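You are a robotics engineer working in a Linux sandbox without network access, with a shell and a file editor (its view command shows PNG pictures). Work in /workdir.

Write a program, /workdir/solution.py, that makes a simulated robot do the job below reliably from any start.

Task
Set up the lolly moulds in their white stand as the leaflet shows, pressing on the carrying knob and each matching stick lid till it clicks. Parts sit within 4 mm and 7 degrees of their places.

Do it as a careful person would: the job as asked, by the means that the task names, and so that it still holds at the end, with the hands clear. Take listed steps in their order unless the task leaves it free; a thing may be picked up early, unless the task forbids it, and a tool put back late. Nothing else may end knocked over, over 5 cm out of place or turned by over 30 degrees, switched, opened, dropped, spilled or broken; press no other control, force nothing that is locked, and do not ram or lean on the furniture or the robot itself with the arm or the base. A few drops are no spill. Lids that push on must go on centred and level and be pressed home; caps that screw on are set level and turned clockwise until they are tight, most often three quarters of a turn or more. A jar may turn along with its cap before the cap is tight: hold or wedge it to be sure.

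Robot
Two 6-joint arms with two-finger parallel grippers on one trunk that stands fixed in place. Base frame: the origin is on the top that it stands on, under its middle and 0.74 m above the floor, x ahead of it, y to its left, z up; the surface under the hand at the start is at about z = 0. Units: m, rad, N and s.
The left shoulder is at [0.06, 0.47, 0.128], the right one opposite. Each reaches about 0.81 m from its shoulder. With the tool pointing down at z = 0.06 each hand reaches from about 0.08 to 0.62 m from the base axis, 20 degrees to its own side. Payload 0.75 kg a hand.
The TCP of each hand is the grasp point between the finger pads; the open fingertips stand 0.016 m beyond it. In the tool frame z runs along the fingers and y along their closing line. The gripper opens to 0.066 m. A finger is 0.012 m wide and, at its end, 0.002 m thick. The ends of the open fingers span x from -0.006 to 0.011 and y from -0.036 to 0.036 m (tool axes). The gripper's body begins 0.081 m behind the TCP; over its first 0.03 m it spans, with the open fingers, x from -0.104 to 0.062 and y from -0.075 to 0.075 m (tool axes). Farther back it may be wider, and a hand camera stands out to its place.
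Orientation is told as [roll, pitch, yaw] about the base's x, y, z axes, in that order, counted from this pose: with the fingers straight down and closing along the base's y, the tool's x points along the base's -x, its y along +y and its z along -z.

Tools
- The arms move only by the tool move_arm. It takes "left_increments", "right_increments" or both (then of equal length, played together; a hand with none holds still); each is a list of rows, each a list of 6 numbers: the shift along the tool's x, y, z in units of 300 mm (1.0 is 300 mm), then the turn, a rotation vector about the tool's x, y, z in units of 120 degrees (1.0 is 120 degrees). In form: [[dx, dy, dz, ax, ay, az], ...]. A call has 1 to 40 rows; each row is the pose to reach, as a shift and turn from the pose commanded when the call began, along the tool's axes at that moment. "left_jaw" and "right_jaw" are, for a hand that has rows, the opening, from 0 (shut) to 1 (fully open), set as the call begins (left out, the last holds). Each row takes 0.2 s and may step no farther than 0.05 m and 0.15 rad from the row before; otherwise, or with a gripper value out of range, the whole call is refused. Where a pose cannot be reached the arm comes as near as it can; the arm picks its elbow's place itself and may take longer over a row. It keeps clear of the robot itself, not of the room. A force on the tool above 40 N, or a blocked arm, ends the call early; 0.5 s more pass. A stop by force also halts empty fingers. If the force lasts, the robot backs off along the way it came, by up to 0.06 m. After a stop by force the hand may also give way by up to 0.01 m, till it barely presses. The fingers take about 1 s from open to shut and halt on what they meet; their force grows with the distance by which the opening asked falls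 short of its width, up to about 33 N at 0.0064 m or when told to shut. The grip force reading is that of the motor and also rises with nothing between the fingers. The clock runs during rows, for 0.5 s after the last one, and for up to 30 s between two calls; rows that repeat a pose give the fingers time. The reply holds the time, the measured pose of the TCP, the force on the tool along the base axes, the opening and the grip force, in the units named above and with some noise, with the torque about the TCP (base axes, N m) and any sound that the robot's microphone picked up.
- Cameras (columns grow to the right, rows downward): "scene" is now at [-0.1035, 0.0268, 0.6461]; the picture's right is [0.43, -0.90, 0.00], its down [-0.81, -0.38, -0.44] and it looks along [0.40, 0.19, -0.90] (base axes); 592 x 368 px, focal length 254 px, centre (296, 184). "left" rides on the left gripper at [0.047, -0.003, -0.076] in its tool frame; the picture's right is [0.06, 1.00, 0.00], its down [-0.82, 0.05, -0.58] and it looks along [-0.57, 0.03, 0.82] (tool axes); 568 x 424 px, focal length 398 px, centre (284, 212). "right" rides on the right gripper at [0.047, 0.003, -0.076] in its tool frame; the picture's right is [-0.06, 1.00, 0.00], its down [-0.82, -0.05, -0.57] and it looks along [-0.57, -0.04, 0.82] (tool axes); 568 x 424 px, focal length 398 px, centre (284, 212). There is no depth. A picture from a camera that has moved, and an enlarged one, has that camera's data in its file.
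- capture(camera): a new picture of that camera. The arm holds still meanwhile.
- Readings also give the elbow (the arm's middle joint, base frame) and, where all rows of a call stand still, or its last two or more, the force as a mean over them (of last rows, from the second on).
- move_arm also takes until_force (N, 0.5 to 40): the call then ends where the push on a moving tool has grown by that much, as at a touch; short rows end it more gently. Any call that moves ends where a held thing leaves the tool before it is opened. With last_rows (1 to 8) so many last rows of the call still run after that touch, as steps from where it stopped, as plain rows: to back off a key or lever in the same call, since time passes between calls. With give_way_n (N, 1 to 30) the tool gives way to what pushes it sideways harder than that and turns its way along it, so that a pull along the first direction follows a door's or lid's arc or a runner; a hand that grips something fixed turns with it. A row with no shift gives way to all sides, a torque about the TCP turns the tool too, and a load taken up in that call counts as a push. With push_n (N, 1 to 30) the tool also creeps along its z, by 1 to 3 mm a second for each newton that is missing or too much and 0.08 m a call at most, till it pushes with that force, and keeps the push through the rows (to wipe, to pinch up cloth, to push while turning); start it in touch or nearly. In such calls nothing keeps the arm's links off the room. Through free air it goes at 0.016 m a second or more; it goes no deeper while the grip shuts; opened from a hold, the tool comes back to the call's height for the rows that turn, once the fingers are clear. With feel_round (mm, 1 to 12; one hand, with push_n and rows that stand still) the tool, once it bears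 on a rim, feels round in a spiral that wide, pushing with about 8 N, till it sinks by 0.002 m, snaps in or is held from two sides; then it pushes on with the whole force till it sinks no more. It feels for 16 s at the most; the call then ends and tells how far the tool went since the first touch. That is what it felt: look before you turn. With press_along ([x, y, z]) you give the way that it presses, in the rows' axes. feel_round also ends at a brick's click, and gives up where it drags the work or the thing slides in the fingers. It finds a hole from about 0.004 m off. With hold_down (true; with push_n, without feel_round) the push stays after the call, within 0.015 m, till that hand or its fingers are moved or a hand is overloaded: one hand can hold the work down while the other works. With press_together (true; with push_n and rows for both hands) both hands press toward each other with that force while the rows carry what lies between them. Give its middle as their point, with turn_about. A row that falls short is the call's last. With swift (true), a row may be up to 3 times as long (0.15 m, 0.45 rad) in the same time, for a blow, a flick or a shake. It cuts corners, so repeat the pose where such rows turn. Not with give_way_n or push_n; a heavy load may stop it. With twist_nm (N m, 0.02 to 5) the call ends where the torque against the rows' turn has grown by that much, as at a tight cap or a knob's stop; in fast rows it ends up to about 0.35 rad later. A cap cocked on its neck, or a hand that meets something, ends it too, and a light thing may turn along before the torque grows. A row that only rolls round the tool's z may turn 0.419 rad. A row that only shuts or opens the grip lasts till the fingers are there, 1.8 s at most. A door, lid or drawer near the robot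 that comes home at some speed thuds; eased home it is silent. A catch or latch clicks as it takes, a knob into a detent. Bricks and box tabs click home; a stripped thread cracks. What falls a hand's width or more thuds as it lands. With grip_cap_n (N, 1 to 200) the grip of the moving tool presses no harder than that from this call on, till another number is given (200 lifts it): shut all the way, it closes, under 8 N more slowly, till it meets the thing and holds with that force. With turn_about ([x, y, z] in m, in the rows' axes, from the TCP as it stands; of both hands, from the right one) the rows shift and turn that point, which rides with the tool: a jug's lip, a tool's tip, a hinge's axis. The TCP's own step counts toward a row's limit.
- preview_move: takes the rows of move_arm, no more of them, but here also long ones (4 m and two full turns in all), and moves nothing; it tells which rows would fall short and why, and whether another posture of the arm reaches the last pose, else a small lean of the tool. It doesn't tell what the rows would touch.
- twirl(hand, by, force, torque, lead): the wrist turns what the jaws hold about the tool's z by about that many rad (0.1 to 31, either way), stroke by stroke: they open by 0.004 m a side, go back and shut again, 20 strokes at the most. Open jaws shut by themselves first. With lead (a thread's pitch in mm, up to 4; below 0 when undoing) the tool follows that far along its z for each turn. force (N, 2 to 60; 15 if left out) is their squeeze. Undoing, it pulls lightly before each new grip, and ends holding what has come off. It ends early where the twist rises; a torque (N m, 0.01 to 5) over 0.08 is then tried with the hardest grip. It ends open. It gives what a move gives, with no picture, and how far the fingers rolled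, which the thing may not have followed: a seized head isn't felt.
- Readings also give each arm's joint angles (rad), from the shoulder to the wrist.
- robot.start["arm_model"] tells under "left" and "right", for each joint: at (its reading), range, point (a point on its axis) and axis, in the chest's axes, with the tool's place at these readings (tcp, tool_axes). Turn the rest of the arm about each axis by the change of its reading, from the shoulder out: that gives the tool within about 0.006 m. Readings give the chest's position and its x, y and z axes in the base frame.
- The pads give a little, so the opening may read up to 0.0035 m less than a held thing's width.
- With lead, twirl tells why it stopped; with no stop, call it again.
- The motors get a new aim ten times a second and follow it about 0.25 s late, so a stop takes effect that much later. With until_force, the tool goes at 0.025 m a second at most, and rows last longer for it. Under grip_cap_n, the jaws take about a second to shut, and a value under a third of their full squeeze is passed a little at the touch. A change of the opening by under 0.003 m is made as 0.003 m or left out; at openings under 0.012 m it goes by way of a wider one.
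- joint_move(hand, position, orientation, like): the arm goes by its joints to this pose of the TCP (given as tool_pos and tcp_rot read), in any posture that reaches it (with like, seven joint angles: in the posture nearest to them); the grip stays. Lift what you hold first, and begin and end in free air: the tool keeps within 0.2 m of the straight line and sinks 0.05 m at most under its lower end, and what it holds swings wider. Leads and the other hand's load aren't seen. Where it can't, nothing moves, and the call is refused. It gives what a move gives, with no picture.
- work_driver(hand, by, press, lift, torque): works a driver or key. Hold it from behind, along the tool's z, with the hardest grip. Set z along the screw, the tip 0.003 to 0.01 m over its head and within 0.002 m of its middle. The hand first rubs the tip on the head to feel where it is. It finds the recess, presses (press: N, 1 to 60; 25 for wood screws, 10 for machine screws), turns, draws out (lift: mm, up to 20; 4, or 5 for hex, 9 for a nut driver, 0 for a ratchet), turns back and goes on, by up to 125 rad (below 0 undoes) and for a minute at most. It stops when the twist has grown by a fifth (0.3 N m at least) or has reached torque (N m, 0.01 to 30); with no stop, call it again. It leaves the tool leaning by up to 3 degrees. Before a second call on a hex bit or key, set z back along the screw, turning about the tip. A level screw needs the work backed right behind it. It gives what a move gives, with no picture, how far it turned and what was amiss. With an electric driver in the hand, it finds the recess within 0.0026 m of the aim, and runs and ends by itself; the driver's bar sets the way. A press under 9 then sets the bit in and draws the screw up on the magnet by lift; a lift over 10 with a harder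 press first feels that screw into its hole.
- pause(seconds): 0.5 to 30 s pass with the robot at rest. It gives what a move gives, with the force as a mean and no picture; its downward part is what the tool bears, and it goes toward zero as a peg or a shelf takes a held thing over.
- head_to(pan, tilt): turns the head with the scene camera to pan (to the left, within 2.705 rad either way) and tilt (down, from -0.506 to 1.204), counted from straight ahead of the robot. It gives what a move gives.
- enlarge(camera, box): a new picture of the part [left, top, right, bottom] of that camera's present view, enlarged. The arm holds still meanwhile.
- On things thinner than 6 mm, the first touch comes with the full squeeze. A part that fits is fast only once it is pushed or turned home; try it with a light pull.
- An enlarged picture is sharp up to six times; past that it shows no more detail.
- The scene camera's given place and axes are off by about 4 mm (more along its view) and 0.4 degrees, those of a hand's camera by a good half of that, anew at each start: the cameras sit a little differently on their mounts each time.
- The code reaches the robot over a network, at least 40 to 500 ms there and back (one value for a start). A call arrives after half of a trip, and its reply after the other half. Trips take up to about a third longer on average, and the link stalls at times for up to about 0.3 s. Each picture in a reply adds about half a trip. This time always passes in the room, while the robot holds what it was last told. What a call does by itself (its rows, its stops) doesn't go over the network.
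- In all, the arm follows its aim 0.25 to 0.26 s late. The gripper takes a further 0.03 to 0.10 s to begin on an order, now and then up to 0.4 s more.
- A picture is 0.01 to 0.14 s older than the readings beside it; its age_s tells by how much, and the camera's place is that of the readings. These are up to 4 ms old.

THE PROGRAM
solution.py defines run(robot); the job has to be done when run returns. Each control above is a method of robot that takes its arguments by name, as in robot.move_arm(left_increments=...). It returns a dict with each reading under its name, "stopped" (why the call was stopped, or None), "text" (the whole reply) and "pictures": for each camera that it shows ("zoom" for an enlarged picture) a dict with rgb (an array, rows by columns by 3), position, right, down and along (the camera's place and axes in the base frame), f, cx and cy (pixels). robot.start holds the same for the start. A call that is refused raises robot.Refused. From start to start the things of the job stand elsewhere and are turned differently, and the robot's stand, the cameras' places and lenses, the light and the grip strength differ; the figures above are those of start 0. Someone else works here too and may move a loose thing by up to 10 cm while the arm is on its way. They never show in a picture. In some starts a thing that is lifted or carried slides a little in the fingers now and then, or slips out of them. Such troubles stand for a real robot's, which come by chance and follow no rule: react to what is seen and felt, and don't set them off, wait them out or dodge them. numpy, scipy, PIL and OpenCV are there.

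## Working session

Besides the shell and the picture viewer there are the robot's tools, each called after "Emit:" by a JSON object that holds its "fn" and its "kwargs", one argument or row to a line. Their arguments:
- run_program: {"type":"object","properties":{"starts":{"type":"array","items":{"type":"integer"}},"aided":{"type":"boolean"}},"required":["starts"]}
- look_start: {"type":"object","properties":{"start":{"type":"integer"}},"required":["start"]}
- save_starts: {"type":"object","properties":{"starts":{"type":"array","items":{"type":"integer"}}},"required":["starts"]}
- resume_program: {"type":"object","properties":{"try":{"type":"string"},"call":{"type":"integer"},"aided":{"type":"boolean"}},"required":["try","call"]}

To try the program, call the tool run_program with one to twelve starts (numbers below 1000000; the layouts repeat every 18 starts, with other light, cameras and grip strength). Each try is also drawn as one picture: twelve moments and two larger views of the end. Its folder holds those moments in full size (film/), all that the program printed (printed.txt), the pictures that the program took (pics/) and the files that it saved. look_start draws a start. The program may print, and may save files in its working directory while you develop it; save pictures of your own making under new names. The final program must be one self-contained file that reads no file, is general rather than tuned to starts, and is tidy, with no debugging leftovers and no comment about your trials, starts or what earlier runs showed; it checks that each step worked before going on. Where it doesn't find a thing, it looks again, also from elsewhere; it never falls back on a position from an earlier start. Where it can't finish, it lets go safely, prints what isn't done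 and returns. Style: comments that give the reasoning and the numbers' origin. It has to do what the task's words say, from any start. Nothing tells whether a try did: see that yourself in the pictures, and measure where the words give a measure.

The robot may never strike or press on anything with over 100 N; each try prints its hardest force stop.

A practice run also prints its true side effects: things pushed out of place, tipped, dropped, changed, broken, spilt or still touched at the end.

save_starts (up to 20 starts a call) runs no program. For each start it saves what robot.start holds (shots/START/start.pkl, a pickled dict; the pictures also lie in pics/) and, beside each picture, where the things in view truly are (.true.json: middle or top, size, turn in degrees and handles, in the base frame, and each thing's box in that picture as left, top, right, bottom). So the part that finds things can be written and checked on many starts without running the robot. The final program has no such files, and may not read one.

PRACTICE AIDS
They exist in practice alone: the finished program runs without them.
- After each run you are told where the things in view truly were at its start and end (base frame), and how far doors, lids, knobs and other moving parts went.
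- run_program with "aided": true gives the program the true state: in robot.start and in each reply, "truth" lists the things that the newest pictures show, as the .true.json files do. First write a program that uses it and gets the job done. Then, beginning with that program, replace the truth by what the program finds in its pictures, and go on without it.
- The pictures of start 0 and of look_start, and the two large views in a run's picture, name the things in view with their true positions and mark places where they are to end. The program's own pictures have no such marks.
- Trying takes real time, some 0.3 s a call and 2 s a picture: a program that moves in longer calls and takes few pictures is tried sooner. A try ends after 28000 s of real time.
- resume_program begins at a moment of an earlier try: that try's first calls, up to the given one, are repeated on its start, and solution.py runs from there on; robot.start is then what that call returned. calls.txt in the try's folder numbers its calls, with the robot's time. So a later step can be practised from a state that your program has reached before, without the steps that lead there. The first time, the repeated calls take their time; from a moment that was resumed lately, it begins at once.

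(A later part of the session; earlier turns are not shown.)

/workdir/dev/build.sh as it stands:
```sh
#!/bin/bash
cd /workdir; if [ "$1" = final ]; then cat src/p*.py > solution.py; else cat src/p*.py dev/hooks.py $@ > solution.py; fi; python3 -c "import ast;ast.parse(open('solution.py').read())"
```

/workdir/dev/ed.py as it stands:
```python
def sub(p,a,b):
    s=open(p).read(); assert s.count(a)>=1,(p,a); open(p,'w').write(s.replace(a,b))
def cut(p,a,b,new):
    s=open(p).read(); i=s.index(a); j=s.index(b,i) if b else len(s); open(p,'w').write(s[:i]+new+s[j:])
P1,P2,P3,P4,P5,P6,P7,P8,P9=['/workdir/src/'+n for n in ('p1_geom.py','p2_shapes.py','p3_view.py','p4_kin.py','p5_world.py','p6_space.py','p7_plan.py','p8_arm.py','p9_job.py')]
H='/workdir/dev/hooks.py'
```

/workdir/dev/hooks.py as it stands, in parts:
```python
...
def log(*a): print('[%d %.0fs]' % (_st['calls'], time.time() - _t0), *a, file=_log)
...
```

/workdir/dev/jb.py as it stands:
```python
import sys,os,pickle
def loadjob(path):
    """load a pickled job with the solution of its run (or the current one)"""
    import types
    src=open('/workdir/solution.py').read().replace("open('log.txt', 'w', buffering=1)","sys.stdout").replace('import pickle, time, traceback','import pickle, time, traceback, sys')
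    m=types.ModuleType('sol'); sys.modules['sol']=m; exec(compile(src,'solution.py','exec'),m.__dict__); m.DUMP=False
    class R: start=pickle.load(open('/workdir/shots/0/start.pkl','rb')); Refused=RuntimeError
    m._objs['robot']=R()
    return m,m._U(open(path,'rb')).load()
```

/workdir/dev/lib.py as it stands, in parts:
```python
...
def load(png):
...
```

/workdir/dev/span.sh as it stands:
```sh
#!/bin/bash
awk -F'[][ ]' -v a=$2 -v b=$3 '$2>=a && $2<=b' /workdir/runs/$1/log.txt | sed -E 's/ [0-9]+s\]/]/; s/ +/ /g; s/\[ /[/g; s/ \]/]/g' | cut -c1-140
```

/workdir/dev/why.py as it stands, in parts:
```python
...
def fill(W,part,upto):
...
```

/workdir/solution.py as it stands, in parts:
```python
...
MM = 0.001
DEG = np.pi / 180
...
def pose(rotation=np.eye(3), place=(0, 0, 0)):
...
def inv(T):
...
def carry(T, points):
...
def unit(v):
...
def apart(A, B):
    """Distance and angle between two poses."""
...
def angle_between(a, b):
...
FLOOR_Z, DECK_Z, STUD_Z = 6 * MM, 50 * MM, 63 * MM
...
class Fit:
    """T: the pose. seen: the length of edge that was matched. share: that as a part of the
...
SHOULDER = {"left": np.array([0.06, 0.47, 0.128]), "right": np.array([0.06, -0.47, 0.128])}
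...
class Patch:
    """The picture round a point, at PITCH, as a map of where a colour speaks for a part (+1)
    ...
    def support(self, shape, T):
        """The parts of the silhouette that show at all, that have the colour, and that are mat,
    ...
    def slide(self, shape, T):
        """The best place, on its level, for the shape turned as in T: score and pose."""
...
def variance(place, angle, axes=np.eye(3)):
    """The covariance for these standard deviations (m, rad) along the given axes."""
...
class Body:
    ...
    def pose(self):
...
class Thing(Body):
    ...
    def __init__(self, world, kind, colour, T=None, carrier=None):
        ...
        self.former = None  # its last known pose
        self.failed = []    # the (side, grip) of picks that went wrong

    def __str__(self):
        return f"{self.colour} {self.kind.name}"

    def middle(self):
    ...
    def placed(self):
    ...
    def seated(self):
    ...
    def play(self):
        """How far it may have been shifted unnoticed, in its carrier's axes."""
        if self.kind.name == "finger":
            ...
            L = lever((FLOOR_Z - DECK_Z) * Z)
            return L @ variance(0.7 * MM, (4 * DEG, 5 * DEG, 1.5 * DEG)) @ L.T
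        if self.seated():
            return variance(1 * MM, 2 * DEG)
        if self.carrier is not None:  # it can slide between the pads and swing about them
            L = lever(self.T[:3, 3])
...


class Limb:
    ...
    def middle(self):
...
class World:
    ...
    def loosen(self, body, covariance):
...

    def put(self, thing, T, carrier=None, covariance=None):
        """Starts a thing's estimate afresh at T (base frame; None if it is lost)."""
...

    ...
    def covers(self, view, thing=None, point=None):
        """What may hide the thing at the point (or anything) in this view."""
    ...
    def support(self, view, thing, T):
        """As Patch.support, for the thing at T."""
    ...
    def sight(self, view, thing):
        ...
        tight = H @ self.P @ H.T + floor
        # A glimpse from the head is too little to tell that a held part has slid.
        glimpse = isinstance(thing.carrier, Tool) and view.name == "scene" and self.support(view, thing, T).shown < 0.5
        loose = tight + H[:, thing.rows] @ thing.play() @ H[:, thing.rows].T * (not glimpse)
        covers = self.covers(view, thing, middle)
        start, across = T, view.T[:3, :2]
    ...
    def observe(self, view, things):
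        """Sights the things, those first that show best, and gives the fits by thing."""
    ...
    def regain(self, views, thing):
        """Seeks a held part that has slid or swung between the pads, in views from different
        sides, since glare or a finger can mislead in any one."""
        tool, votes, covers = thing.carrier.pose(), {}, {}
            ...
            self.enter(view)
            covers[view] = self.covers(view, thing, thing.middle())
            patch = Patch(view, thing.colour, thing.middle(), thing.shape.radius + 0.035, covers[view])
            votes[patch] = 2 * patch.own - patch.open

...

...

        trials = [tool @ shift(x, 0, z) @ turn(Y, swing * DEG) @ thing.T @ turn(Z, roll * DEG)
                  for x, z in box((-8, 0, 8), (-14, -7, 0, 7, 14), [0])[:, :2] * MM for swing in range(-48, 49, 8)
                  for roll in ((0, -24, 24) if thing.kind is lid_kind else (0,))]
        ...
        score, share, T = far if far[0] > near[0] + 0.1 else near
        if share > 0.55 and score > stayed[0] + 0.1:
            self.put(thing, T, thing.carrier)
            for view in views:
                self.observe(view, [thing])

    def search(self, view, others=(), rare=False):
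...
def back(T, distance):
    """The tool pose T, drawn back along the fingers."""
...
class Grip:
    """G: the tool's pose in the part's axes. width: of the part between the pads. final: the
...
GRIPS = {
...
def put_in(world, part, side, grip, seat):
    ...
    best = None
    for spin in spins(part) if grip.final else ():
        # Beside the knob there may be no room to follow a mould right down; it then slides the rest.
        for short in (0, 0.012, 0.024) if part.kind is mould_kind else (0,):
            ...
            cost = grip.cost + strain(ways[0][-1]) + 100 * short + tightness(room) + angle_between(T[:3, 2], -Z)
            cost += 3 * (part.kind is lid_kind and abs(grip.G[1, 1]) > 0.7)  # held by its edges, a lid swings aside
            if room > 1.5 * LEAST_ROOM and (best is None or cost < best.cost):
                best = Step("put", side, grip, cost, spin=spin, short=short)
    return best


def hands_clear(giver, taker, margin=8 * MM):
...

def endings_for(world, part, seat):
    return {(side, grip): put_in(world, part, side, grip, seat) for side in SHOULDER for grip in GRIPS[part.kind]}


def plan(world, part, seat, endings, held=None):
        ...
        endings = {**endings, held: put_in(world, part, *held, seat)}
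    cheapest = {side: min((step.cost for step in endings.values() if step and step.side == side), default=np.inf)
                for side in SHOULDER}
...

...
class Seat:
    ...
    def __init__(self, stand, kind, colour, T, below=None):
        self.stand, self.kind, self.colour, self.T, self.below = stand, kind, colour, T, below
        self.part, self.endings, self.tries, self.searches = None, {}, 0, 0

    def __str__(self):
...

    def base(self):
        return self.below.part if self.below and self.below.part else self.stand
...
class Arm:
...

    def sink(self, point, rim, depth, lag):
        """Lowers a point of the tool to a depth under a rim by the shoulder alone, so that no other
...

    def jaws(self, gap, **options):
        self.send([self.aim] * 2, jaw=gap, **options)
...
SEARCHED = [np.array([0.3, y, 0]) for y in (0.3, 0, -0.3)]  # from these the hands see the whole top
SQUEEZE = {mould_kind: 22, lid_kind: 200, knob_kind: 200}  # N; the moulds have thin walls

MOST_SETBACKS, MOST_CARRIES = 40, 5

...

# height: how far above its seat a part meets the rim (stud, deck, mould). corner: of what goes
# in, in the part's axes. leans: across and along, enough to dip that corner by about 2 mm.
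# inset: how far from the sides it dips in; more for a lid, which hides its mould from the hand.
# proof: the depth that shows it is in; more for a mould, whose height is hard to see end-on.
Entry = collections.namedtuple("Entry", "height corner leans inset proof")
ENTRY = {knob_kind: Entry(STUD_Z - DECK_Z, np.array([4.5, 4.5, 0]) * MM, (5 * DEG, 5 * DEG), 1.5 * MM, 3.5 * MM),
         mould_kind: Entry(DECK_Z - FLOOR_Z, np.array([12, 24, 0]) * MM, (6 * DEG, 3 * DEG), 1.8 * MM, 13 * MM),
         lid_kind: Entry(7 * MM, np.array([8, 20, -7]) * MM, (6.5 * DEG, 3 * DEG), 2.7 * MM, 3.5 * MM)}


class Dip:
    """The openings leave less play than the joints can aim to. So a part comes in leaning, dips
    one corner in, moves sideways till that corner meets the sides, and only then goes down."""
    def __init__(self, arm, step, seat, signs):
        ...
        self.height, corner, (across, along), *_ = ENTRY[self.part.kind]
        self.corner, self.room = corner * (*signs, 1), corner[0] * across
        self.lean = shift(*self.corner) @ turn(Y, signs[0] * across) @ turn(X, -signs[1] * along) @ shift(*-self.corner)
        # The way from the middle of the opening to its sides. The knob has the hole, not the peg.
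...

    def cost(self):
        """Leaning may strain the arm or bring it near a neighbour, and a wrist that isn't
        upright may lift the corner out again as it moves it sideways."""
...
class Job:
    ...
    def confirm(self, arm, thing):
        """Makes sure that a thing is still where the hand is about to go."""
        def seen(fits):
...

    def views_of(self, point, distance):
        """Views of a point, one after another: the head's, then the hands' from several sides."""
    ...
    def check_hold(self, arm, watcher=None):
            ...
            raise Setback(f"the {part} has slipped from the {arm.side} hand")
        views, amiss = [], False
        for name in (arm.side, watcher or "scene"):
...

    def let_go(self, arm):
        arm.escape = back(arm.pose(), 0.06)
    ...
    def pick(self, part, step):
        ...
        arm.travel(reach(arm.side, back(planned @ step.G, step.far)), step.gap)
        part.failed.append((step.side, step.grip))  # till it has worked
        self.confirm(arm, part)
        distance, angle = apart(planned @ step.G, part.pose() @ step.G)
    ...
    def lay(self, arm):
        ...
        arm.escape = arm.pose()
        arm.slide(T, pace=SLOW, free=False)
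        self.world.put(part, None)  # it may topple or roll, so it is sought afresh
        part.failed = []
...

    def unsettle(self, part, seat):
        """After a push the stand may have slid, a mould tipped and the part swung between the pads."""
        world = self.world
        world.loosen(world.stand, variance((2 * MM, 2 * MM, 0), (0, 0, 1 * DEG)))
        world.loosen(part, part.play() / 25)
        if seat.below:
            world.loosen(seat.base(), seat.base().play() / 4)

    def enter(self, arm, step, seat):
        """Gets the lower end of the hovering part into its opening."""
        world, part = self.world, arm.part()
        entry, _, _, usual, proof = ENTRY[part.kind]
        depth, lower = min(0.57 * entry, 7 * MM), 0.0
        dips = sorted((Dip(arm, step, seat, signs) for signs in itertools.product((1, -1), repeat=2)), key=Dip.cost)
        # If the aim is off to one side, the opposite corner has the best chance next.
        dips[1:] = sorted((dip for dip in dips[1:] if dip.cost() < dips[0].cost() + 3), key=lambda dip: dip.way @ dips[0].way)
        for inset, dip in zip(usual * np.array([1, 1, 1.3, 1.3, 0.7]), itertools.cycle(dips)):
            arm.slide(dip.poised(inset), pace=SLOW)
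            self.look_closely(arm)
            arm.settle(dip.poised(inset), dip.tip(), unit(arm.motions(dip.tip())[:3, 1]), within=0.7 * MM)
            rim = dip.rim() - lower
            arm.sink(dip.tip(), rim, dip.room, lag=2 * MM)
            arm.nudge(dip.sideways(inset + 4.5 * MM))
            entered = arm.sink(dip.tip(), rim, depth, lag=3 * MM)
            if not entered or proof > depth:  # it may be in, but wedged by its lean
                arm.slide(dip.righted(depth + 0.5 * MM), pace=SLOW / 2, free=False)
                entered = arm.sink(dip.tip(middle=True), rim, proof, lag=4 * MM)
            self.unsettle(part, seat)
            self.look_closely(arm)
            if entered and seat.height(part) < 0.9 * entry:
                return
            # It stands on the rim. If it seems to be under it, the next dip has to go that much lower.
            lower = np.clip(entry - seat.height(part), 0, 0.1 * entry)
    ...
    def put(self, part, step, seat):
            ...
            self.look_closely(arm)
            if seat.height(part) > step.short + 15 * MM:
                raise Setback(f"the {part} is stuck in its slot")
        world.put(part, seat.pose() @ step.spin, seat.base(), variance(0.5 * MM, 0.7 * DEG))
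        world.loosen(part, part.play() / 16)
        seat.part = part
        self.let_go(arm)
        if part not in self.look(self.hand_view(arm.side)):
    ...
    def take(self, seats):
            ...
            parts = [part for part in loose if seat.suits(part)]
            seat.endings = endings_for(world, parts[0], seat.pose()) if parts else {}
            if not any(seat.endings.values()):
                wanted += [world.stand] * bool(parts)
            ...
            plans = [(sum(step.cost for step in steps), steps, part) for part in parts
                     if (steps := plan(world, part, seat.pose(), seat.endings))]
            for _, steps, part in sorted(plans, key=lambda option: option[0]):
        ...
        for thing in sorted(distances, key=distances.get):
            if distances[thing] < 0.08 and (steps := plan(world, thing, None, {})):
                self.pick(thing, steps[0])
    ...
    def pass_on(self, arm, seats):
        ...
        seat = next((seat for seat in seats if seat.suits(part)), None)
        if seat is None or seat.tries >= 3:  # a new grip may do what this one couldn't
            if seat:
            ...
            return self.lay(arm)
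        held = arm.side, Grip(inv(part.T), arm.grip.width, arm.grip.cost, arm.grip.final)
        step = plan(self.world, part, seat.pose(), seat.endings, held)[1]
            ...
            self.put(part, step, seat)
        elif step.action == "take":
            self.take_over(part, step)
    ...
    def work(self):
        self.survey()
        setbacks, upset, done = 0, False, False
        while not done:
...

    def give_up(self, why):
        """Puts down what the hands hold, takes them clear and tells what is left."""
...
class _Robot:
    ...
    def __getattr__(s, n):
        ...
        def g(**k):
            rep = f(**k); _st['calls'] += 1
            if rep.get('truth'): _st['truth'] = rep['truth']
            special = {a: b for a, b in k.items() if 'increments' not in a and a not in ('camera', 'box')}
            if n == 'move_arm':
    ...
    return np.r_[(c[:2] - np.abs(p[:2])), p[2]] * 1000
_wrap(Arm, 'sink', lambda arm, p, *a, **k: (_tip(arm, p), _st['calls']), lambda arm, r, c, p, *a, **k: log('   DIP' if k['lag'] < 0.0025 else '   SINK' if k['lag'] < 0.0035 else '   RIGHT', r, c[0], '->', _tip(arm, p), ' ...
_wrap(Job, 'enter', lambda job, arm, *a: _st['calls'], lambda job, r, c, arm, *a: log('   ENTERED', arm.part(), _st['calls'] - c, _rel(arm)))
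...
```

View /workdir/tmp/a.png

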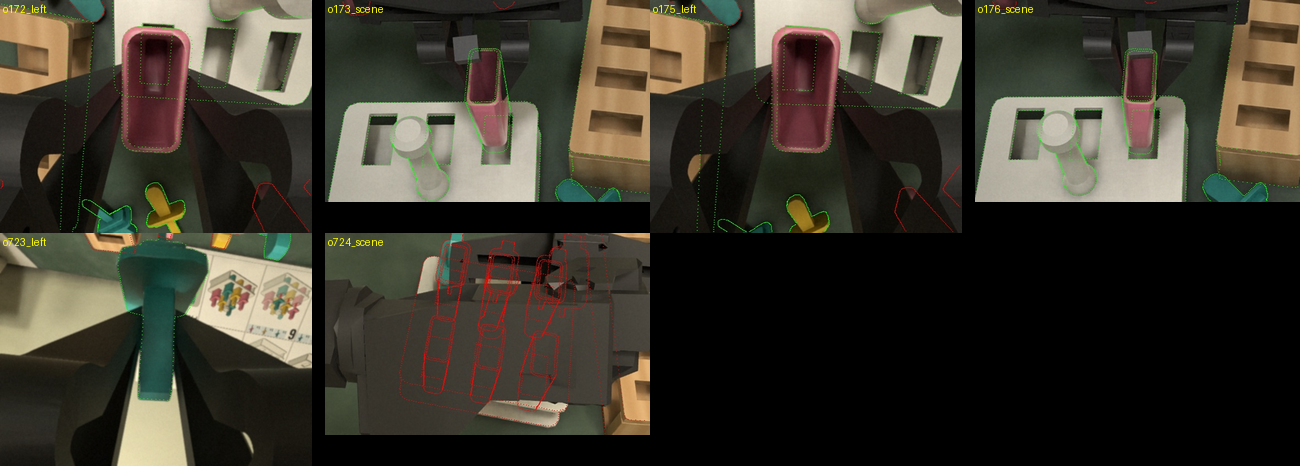

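```bash
cd /workdir && cat > tmp/t4.py <<'EOF'
import re,glob,numpy as np,sys
rows=[]
for f in sorted(glob.glob('runs/%s_*/log.txt'%sys.argv[1])):
    kind=None; cur=None
    for l in open(f):
        m=re.search(r'(lid|mould|knob) pu[LR]\(z\d+ w(\d+) a(\d+)',l)
        if m: kind=m.group(1); g=m.group(2,3)
        if kind!='mould': continue
        m=re.search(r'\[(\d+) .*(DIP|SINK|RIGHT) (True|False) \[([^\]]*)\] -> \[([^\]]*)\].*F \[([^\]]*)\]',l)
        if m:
            a,b,F=[list(map(float,m.group(k).split())) for k in (4,5,6)]
            if m.group(2)=='DIP': cur=dict(f=f[14:16],n=m.group(1),g=g,dip=b[2],dipok=m.group(3)[0]); rows.append(cur)
            elif m.group(2)=='SINK': cur.update(sink=b[2],sok=m.group(3)[0],Fs=F[2])
            else: cur.update(r0=a[2],r1=b[2],rok=m.group(3)[0],Fr=F[2])
        if cur and 'ENTERED' in l: cur['in']=True
        if cur and cur.get('in') and 'SETBACK' in l and 'done' not in cur: cur['bad']=True
        if cur and 'jaws' in l: cur['done']=True
rows=[r for r in rows if 'r0' in r]
print(len(rows),'attempts; good',sum(bool(r.get('in') and not r.get('bad')) for r in rows))
np.set_printoptions(precision=1,suppress=True,linewidth=200)
for name,sel in (('good',lambda r:r.get('in') and not r.get('bad')),('retry',lambda r:not r.get('in')),('bad',lambda r:r.get('bad'))):
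    v=[r for r in rows if sel(r)]
    if v: print(name,len(v),*['\n  '+k+' '+str(np.percentile([r[k] for r in v],[0,10,25,50,75,90,100])) for k in ('sink','r0','r1','Fr')])
print([(r['f'],r['n'],r['r0']) for r in rows if r.get('bad') or (not r.get('in') and r['rok']=='T')])
EOF
python3 tmp/t4.py 026; for s in 30 31 33 23 25 27 34 36; do python3 dev/summ.py 026_start$s | grep -o '![0-9]*:[^!]*!' | sed -E 's/![0-9]*://' | cut -c1-45 | tr '\n' ';'; echo; done
```

```text
135 attempts; good 68
good 68 
  sink [-12.8 -10.   -8.8  -7.3  -6.1  -4.5  -1.4] 
  r0 [-10.2  -8.7  -8.   -7.   -6.3  -5.7  -0.5] 
  r1 [-21.6 -17.6 -15.3 -14.2 -13.7 -13.3 -13.1] 
  Fr [-2.8 -1.4 -0.6  0.3  1.4  2.2 19.3]
retry 43 
  sink [-13.4  -9.8  -6.3  -3.6  -1.9  -0.7   5. ] 
  r0 [-10.1  -7.2  -4.   -2.5  -1.1   0.6   1.2] 
  r1 [-18.7 -14.5 -11.2  -6.2  -3.5  -0.6   0.9] 
  Fr [ 4.7 10.1 12.9 16.3 18.8 24.9 29.5]
bad 24 
  sink [-8.6 -5.6 -3.3 -2.3 -1.8 -1.4 -0.5] 
  r0 [-7.4 -4.3 -2.4 -1.4 -0.5 -0.4  0.5] 
  r1 [-24.7 -17.4 -15.6 -14.8 -13.8 -13.4 -13.1] 
  Fr [ 0.3  8.9 15.9 17.9 18.6 19.8 21.9]
[('20', '180', -1.4), ('20', '245', -1.8), ('20', '290', -3.0), ('20', '316', -7.4), ('20', '487', -4.5), ('20', '550', -2.5), ('20', '625', -0.5), ('20', '687', -0.4), ('20', '716', -1.8), ('20', '810', -1.5), ('20', '849', 0.1), ('20', '933', -2.6), ('20', '962', -2.3), ('20', '1028', -1.2), ('20', '1080', -0.5), ('20', '1148', -0.5), ('20', '1181', -1.5), ('20', '1243', -0.8), ('20', '1274', -2.2), ('20', '1339', -1.0), ('20', '1391', -0.5), ('20', '1417', -2.3), ('20', '1483', -1.4), ('20', '1562', 0.1), ('20', '1597', -1.3), ('20', '1715', 0.5), ('20', '2068', 1.2), ('20', '2092', -0.1), ('25', '394', -0.5), ('30', '193', -3.8), ('30', '349', -3.4), ('30', '430', -5.8)]
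yellow mould is stuck in its slot!;teal mould is stuck in its slot!;teal mould is stuck in its slot!;



pink mould is stuck in its slot!;left arm can't reach!;
thing is in the way of the left hand!;
ve of the right arm ended early (stopped in r;pink lid has been moved!;
```

```bash
cd /workdir && cat > tmp/t5.py <<'EOF'
import re,glob,numpy as np,sys,collections
R=collections.defaultdict(list)
for f in sorted(glob.glob('runs/%s_*/log.txt'%sys.argv[1])):
    if f[14:16] in sys.argv[2:]: continue
    for l in open(f):
        m=re.search(r'(lid|mould|knob) pu[LR]',l)
        if m: kind=m.group(1)
        m=re.search(r'(DIP|SINK|RIGHT) (True|False) \[([^\]]*)\] -> \[([^\]]*)\] n (\d+).*F \[([^\]]*)\]',l)
        if m and int(m.group(5)): R[kind,m.group(1),m.group(2)].append([float(m.group(6).split()[2]),float(m.group(4).split()[2])])
np.set_printoptions(precision=1,suppress=True,linewidth=200)
for k,v in sorted(R.items()): v=np.array(v); print(*k,len(v),'F',np.percentile(v[:,0],[0,10,50,75,90,100]),'z',np.percentile(v[:,1],[10,50,90]))
EOF
python3 tmp/t5.py 026 20 35; dev/span.sh 026_start34 0 900 | grep -B5 "SETBACK" | cut -c1-130 | head -14
```

```text
knob DIP True 12 F [-3.7 -3.2 -0.6  0.2  2.4  3. ] z [-2.6 -1.4 -0.5]
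knob RIGHT False 2 F [11.4 12.2 15.6 17.8 19.  19.9] z [-0.4 -0.2 -0. ]
knob SINK False 2 F [ 5.2  5.9  8.8 10.6 11.7 12.4] z [-0.1  0.2  0.5]
knob SINK True 10 F [-2.3 -1.7  1.1  2.5  3.3  3.8] z [-8.9 -8.4 -7.4]
lid DIP False 14 F [ 0.9  3.4  5.4  9.3 10.6 11.1] z [-0.9  0.   1.6]
lid DIP True 58 F [-1.8 -1.2  0.7  2.2  2.8  8.1] z [-3.3 -1.6 -1. ]
lid RIGHT False 20 F [ 7.4  8.  12.8 14.4 15.6 18.7] z [-1.7 -0.3  0.6]
lid RIGHT True 11 F [ 3.8  4.   5.9  8.8 14.3 14.7] z [-4.3 -3.8 -3.7]
lid SINK False 31 F [ 2.3  4.   8.8 11.2 14.8 19.5] z [-3.6 -1.8  0.2]
lid SINK True 24 F [-0.6 -0.   1.9  2.6  4.4 12.2] z [-5.8 -4.8 -4.2]
mould DIP False 14 F [-3.4  2.6  5.2  8.6  9.1  9.8] z [-4.3 -3.5  3.6]
mould DIP True 76 F [-2.8 -1.3  1.   1.8  2.8  8. ] z [-4.5 -2.  -1.4]
mould RIGHT False 26 F [ 5.   9.9 14.3 16.9 20.9 25.3] z [-7.2 -4.7  0.1]
mould RIGHT True 64 F [-2.8 -1.4  0.4  1.5  2.9 21.9] z [-18.5 -14.4 -13.3]
mould SINK False 48 F [ 1.9  4.1  7.   9.7 13.2 19.2] z [-6.6 -4.2 -1.7]
mould SINK True 42 F [-1.2 -0.2  1.9  3.2  4.4 27.3] z [-11.4  -8.2  -7.1]
[545] mv r len 7 err [1.6 1.5 -0.9] 0.3deg F [0.3 12.5 -1.1]
[548] mv r len 30 err [-1.5 -1.7 -3.] 0.5deg F [-2.3 -14. 0.9]
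[549] mv r len 4 err [0.7 -0.2 -0.1] 0.4deg F [-2.4 -14.4 0.7]
[550] jaws r 0 -> 9.7
[551] reply stopped in row 8 (right hand): the held thing left the tool; the commanded pose is now the measured one F [-0.9 -10.8 
[551] SETBACK a move of the right arm ended early (stopped in row 8 (right hand): the held thing left the tool; the commanded pose
--
[563] look scene 12 S 
[563] search scene [('pink lid', array([218., 130., 17.]))]
[563] pink lid piR(z-27 w11 a90 c2.0) [218. 130. 17.]
[564] mv r len 625 err [-3.2 2.4 7.2] 0.7deg F [-1.5 -13.1 -1.9]
[565] look right 1 pink lid: 1.00 [-1.4 1. -0.4][-10.5 6.7 -0.9]
[565] SETBACK the pink lid has been moved
```

```bash
cd /workdir && cat > tmp/e4.py <<'EOF'
import sys; sys.path[:0]=['dev']
from ed import *
# ---- arm
cut(P8,'    def sink(self','    def jaws(self','''    def sink(self, point, rim, depth, push):
        """Lowers a point of the tool to a depth under a rim by the shoulder alone, so that no other
        joint slips. False if it lands on the rim: it then pushes with more than 'push' (N; friction
        alone reads up to 4), or falls behind its command by the 0.4 mm a newton that the arm gives."""
        level, lag = rim - depth, push * 0.4 * MM
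        rate, height, behind = self.motions(point)[2, 1], carry(self.pose(), point)[2], None
        slack = 2 * np.abs(trail(self.side, self.q, 1) - trail(self.side, self.q, 0))[1] * (self.heading[1] < 0)
        while height > level:
            if behind is not None and (behind > lag + max(0, height - rim) or self.force[2] > push):
                return False
            step = np.clip(0.7 * (height - level), lag / 2, 4 * MM)
            self.nudge((slack - step / rate) * np.eye(6)[1])
            before, height, slack = height, carry(self.pose(), point)[2], 0.0
            # What the first step falls short by may just be friction that wasn't taken up yet.
            short = step - (before - height)
            behind = min(short, 0) / 2 if behind is None or short < 0.4 * step else behind + short
        return True

''')
# ---- entry
cut(P9,'# height: how far above its seat a part meets','class Dip:','''# height: how far above its seat a part meets the rim (stud, deck, mould). corner: of what goes
# in, in the part's axes. leans: across and along, enough to dip that corner by about 2 mm.
# inset: how far from the sides it dips in, about twice the error of aim. dip: how deep. A
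# mould's height is hard to see end-on, so it goes on to a light touch; a lid that touched
# would tip its mould.
Entry = collections.namedtuple("Entry", "height corner leans inset dip")
ENTRY = {knob_kind: Entry(STUD_Z - DECK_Z, np.array([4.5, 4.5, 0]) * MM, (5 * DEG, 5 * DEG), 1.5 * MM, 0.6 * MM),
         mould_kind: Entry(DECK_Z - FLOOR_Z, np.array([12, 24, 0]) * MM, (6 * DEG, 3 * DEG), 2.7 * MM, 3 * MM),
         lid_kind: Entry(7 * MM, np.array([8, 20, -7]) * MM, (6.5 * DEG, 3 * DEG), 2.7 * MM, 1.1 * MM)}


''')
sub(P9,'''        self.corner, self.room = corner * (*signs, 1), corner[0] * across
''','''        self.corner = corner * (*signs, 1)
''')
sub(P9,'''    def cost(self):
        """Leaning may''','''    def feel_in(self, inset, lower):
        """Dips, meets the sides and goes down, as if the rim lay that much lower. True if it feels as if it is in."""
        arm, rim, depth = self.arm, self.rim() - lower, min(0.57 * self.height, 7 * MM)
        arm.settle(self.poised(inset), self.tip(), unit(arm.motions(self.tip())[:3, 1]), within=0.7 * MM)
        arm.sink(self.tip(), rim, ENTRY[self.part.kind].dip, push=5)
        arm.nudge(self.sideways(inset + 4.5 * MM))
        if arm.sink(self.tip(), rim, depth, push=7.5) and self.part.kind is not mould_kind:
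            return True
        arm.slide(self.righted(depth + 0.5 * MM + lower), pace=SLOW / 2, free=False)  # its lean may have wedged it
        end = self.tip(middle=True)
        if self.part.kind is not mould_kind:
            return arm.sink(end, rim, 3.5 * MM, push=11)
        # A mould that is in goes on freely. One that isn't mustn't be pushed: it would swing between the pads.
        return carry(arm.pose(), end)[2] < rim - 4.5 * MM and arm.sink(end, rim, 13 * MM, push=7) and arm.force[2] < 7

    def cost(self):
        """Leaning may''')
cut(P9,'    def unsettle(self','    def put(self','''    def unsettle(self, part, seat):
        """After a push the stand may have slid, a mould tipped and the part swung between the pads."""
        world = self.world
        world.loosen(world.stand, variance((2 * MM, 2 * MM, 0), (0, 0, 1 * DEG)))
        world.loosen(part, part.play() / 25)
        if seat.below:
            seat.below.fill(world, seat.below.part)

    def enter(self, arm, step, seat):
        """Gets the lower end of the hovering part into its opening."""
        part, lower = arm.part(), 0.0
        entry = ENTRY[part.kind].height
        dips = sorted((Dip(arm, step, seat, signs) for signs in itertools.product((1, -1), repeat=2)), key=Dip.cost)
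        # If the aim is off to one side, the opposite corner has the best chance next.
        dips[1:] = sorted((dip for dip in dips[1:] if dip.cost() < dips[0].cost() + 3), key=lambda dip: dip.way @ dips[0].way)
        for inset, dip in zip(ENTRY[part.kind].inset * np.array([1, 1, 1.3, 1.3, 0.7]), itertools.cycle(dips)):
            arm.slide(dip.poised(inset), pace=SLOW)
            self.look_closely(arm)
            entered = dip.feel_in(inset, lower)
            self.unsettle(part, seat)
            self.look_closely(arm)
            if entered and seat.height(part) < 0.9 * entry:
                return
            # It stands on the rim. If it seems to be under it, the next dip has to go that much lower.
            lower = np.clip(entry - seat.height(part), 0, 0.05 * entry)
            # Lifted clear and upright, it lets a mould that it has tipped drop back.
            arm.slide(dip.pose(6 * MM), seat.level(entry + 20 * MM) @ step.spin @ inv(part.T), pace=SLOW, free=False)
            self.unsettle(part, seat)
            self.look_closely(arm)
        raise Setback(f"the {part} doesn't find its opening")

''')
sub(P9,'''            if seat.height(part) > step.short + 15 * MM:
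                raise Setback(f"the {part} is stuck in its slot")
        world.put(part, seat.pose() @ step.spin, seat.base(), variance(0.5 * MM, 0.7 * DEG))
        world.loosen(part, part.play() / 16)
        seat.part = part
''','''            if seat.height(part) > 0.85 * ENTRY[part.kind].height:  # from lower down it slides home by itself
                raise Setback(f"the {part} isn't in its slot")
        seat.fill(world, part)
''')
sub(P7,'''        self.part, self.endings, self.tries, self.searches = None, {}, 0, 0
''','''        self.part, self.searches = None, 0
        self.tried = []  # the (side, grip) of attempts to fill it
''')
sub(P7,'''    def base(self):''','''    def fill(self, world, part):
        """Books the part as sitting here. It looks the same whichever way round it went in."""
        self.part = part
        world.put(part, self.pose(), self.base())

    def base(self):''')
sub(P5,'''            return L @ variance(0.7 * MM, (4 * DEG, 5 * DEG, 1.5 * DEG)) @ L.T
        if self.seated():
            return variance(1 * MM, 2 * DEG)
''','''            return L @ variance(0.4 * MM, (1.2 * DEG, 1.6 * DEG, 0.7 * DEG)) @ L.T
        if self.seated():
            return variance(0.6 * MM, 0.9 * DEG)
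''')
sub(P5,'''        """How far it may have been shifted unnoticed, in its carrier's axes."""''','''        """How far it may have been shifted unnoticed, or can move in its seat, in its carrier's axes."""''')
sub(P5,'''        # A glimpse from the head is too little to tell that a held part has slid.
        glimpse = isinstance(thing.carrier, Tool) and view.name == "scene" and self.support(view, thing, T).shown < 0.5
        loose = tight + H[:, thing.rows] @ thing.play() @ H[:, thing.rows].T * (not glimpse)
''','''        # A seated part can't shift, and a glimpse from the head is too little to tell that a held one has.
        bound = thing.seated() or thing.carrier and view.name == "scene" and self.support(view, thing, T).shown < 0.5
        loose = tight + H[:, thing.rows] @ thing.play() @ H[:, thing.rows].T * (not bound)
''')
sub(P5,'''        self.failed = []    # the (side, grip) of picks that went wrong
''','''        self.failed = []    # the (side, grip) of picks that went wrong
        self.steps = 0      # handovers and attempts to put it in since it was picked up
        self.missed = 0     # checks in a row that didn't show it in the hand
''')
# ---- regain
sub(P5,'''            patch = Patch(view, thing.colour, thing.middle(), thing.shape.radius + 0.035, covers[view])''','''            patch = Patch(view, thing.colour, tool[:3, 3], thing.shape.radius + 0.05, covers[view])''')
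sub(P5,'''            covers[view] = self.covers(view, thing, thing.middle())
            patch''','''            covers[view] = [other for other in self.covers(view) if other is not thing]
            patch''')
sub(P5,'for swing in range(-48, 49, 8)','for swing in range(-108, 109, 9)')
sub(P5,'''sides, since glare or a finger can mislead in any one."""''','''sides, since glare or a finger can mislead in any one. True if it has been found to have."""''')
sub(P5,'''        if share > 0.55 and score > stayed[0] + 0.1:
            self.put(thing, T, thing.carrier)
            for view in views:
                self.observe(view, [thing])
''','''        if share < 0.55 or score < stayed[0] + 0.1:
            return False
        self.put(thing, T, thing.carrier)
        for view in views:
            self.observe(view, [thing])
        return True
''')
cut(P9,'        views, amiss = [], False','    def let_go','''        views, shares, amiss = [], [], False
        for name in (arm.side, watcher or "scene"):
            if watcher or amiss or not views:
                views.append(self.close_up(part.middle()) if name == "scene" else self.hand_view(name))
                shares.append(self.look(views[-1]).get(part, Fit(None)).share)
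                if shares[-1] < 0.65:
                    amiss |= name == arm.side or self.world.support(views[-1], part, part.pose()).shown > 0.3
        seen = amiss and self.world.regain(views, part) or max(shares) > 0
        part.missed = 0 if seen else part.missed + 1
        if part.missed == MOST_MISSES:
            raise Setback(f"the {part} can't be made out in the {arm.side} hand")

''')
# ---- confirm
cut(P9,'        """Makes sure that a thing is still','    def views_of','''        """Makes sure that a thing is still where the hand is about to go, unless the arm hides it."""
        shown = 0
        for name in (arm.side, "scene"):
            if thing.placed():
                view = self.close_up(thing.middle()) if name == "scene" else self.hand_view(name)
                if any(other is thing or other.carrier is thing for other in self.look(view)):
                    return
                shown = max(shown, self.world.support(view, thing, thing.pose()).shown) if thing.placed() else 1
        if shown > 0.25:
            self.world.put(thing, None)
            raise Setback(f"the {thing} isn't where it was")

''')
# ---- planning memory and bounds
sub(P9,'MOST_SETBACKS, MOST_CARRIES = 40, 5','''# A job without mishaps takes about 45 steps, and a part three at most after it is picked up.
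MOST_STEPS, MOST_STEPS_HELD, MOST_MISSES, MOST_CARRIES = 150, 6, 3, 5''')
cut(P9,'        setbacks, upset, done = 0','    def give_up','''        trouble = None
        for _ in range(MOST_STEPS):
            try:
                if trouble:
                    self.recover()
                trouble = None
                if self.advance():
                    return
            except Setback as why:
                trouble = why
        raise Stuck(trouble or "it takes too many attempts")

''')
cut(P9,'        if seat is None or seat.tries >= 3','        elif step.action == "take"','''        part.steps += 1
        if seat is None or part.steps > MOST_STEPS_HELD or part.missed >= MOST_MISSES:
            return self.lay(arm)  # a fresh pick may do what this one couldn't
        held = arm.side, Grip(inv(part.T), arm.grip.width, arm.grip.cost + seat.grudge(arm.side, arm.grip), arm.grip.final)
        step = plan(self.world, part, endings_for(self.world, part, seat, held), held)[1]
        if step.action == "put":
            seat.tried.append((arm.side, arm.grip))
            self.put(part, step, seat)
''')
sub(P9,'''            seat.endings = endings_for(world, parts[0], seat.pose()) if parts else {}
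            if not any(seat.endings.values()):''','''            endings = endings_for(world, parts[0], seat) if parts else {}
            if not any(endings.values()):''')
sub(P9,'plan(world, part, seat.pose(), seat.endings)','plan(world, part, endings)')
sub(P9,'plan(world, thing, None, {})','plan(world, thing, {})')
sub(P9,'''        part.failed.append((step.side, step.grip))  # till it has worked
''','''        part.steps = part.missed = 0
        part.failed.append((step.side, step.grip))  # till it has worked
''')
sub(P9,'''        arm.slide(T, pace=SLOW, free=False)
        self.world.put(part, None)''','''        with contextlib.suppress(Setback):  # a stop on the way means that it is down already
            arm.slide(T, pace=SLOW, free=False)
        self.world.put(part, None)''')
cut(P7,'def endings_for(','    cheapest = {side','''def endings_for(world, part, seat, *held):
    """By (side, grip), the step that would put the part in, or None."""
    endings = {}
    for side, grip in [*itertools.product(SHOULDER, GRIPS[part.kind]), *held]:
        step = endings[side, grip] = put_in(world, part, side, grip, seat.pose())
        if step:
            step.cost += seat.grudge(side, grip)
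    return endings


def plan(world, part, endings, held=None):
    """The cheapest steps from where the part lies, or from held = (side, grip), to its seat or,
    failing that, to a free spot; None if it can't be taken. It is an A* search in which the
    dear checks are made last."""
''')
sub(P9,'arm.grip.cost + seat.grudge(arm.side, arm.grip), arm.grip.final)','arm.grip.cost, arm.grip.final)')
sub(P9,'seat.tried.append((arm.side, arm.grip))','seat.tried.append(held)')
sub(P7,'''    def base(self):''','''    def grudge(self, side, grip):
        """The added cost of a grip like those that have been tried here in vain."""
        return sum(3.0 for hand, tried in self.tried if hand == side and apart(tried.G, grip.G)[1] < 20 * DEG)

    def base(self):''')
sub(P7,'''    for spin in spins(part) if grip.final else ():
''','''    for spin in spins(part) if grip.final and angle_between(grip.G[:3, 2], -Z) < 52 * DEG else ():
''')
sub(P7,'''            cost += 3 * (part.kind is lid_kind and abs(grip.G[1, 1]) > 0.7)  # held by its edges, a lid swings aside
''','''            cost += 3 * (part.kind is lid_kind and abs(grip.G[1, 1]) > 0.7)  # held by its edges, a lid swings aside
            # The hand's camera should look down at the stand, but not straight into a mould.
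            eye = world.cameras[side].T
            cost += 4 * max(0, angle_between(T[:3, :3] @ eye[:3, 2], -Z) - 55 * DEG)
            cost += part.kind is mould_kind and np.abs(carry(grip.G, eye[:3, 3])[:2]).max() < 32 * MM
''')
sub(P9,'SQUEEZE = {mould_kind: 22, lid_kind: 200, knob_kind: 200}  # N; the moulds have thin walls','SQUEEZE = {mould_kind: 28, lid_kind: 200, knob_kind: 200}  # N; the moulds have thin walls')
# ---- hooks
sub(H,"log('   DIP' if k['lag'] < 0.0025 else '   SINK' if k['lag'] < 0.0035 else '   RIGHT'","log('   DIP' if k['push'] == 5 else '   SINK' if k['push'] == 7.5 else '   RIGHT'")
sub(H,"if k['lag'] > 0.0025 else ''","if k['push'] > 5 else ''")
sub(H,"            rep = f(**k); _st['calls'] += 1\n","            rep = f(**k); _st['calls'] += 1\n            if _st['calls'] > 1900: raise RuntimeError('dev bound')\n")
EOF
python3 tmp/e4.py; dev/build.sh; python3 -m pyflakes solution.py 2>/dev/null | head; cat > tmp/t6.py <<'EOF'
import sys,time; sys.path[:0]=['dev']
from jb import *
import numpy as np, cv2
m,job=loadjob('runs/026_start39/j0552.pkl'); w=job.world
def V(n):
    d=pickle.load(open(f'runs/026_start39/s{n}.pkl','rb')); return job.view_of(d['name'],{**d['pic'],'rgb':cv2.imdecode(d['pic']['rgb'],1)})
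part=job.arms['left'].part(); t=time.time(); print(w.regain([V(551),V(552)],part), time.time()-t)
for seats in job.steps:
    for s in seats: s.tried=[]
seat=[s for s in job.open_seats() if s.suits(part)][0]; t=time.time()
held='left',m.Grip(m.inv(part.T),0.0106,0,False); E=m.endings_for(w,part,seat,held); print(time.time()-t, [m.desc(s) for s in m.plan(w,part,E,held)],time.time()-t)
EOF
OMP_NUM_THREADS=1 python3 tmp/t6.py
```

```text
[0 1s]    regain yellow lid True [49.8  0.1 39.3] [ 0.1 87.7  0.4]
True 0.6797981262207031
0.6081137657165527 ['hoL(z-57 w11 a153 c0.0)', 'taR(z17 w11 a15 c4.3)', 'puR(z17 w11 a15 c2.8)'] 0.6739530563354492
```

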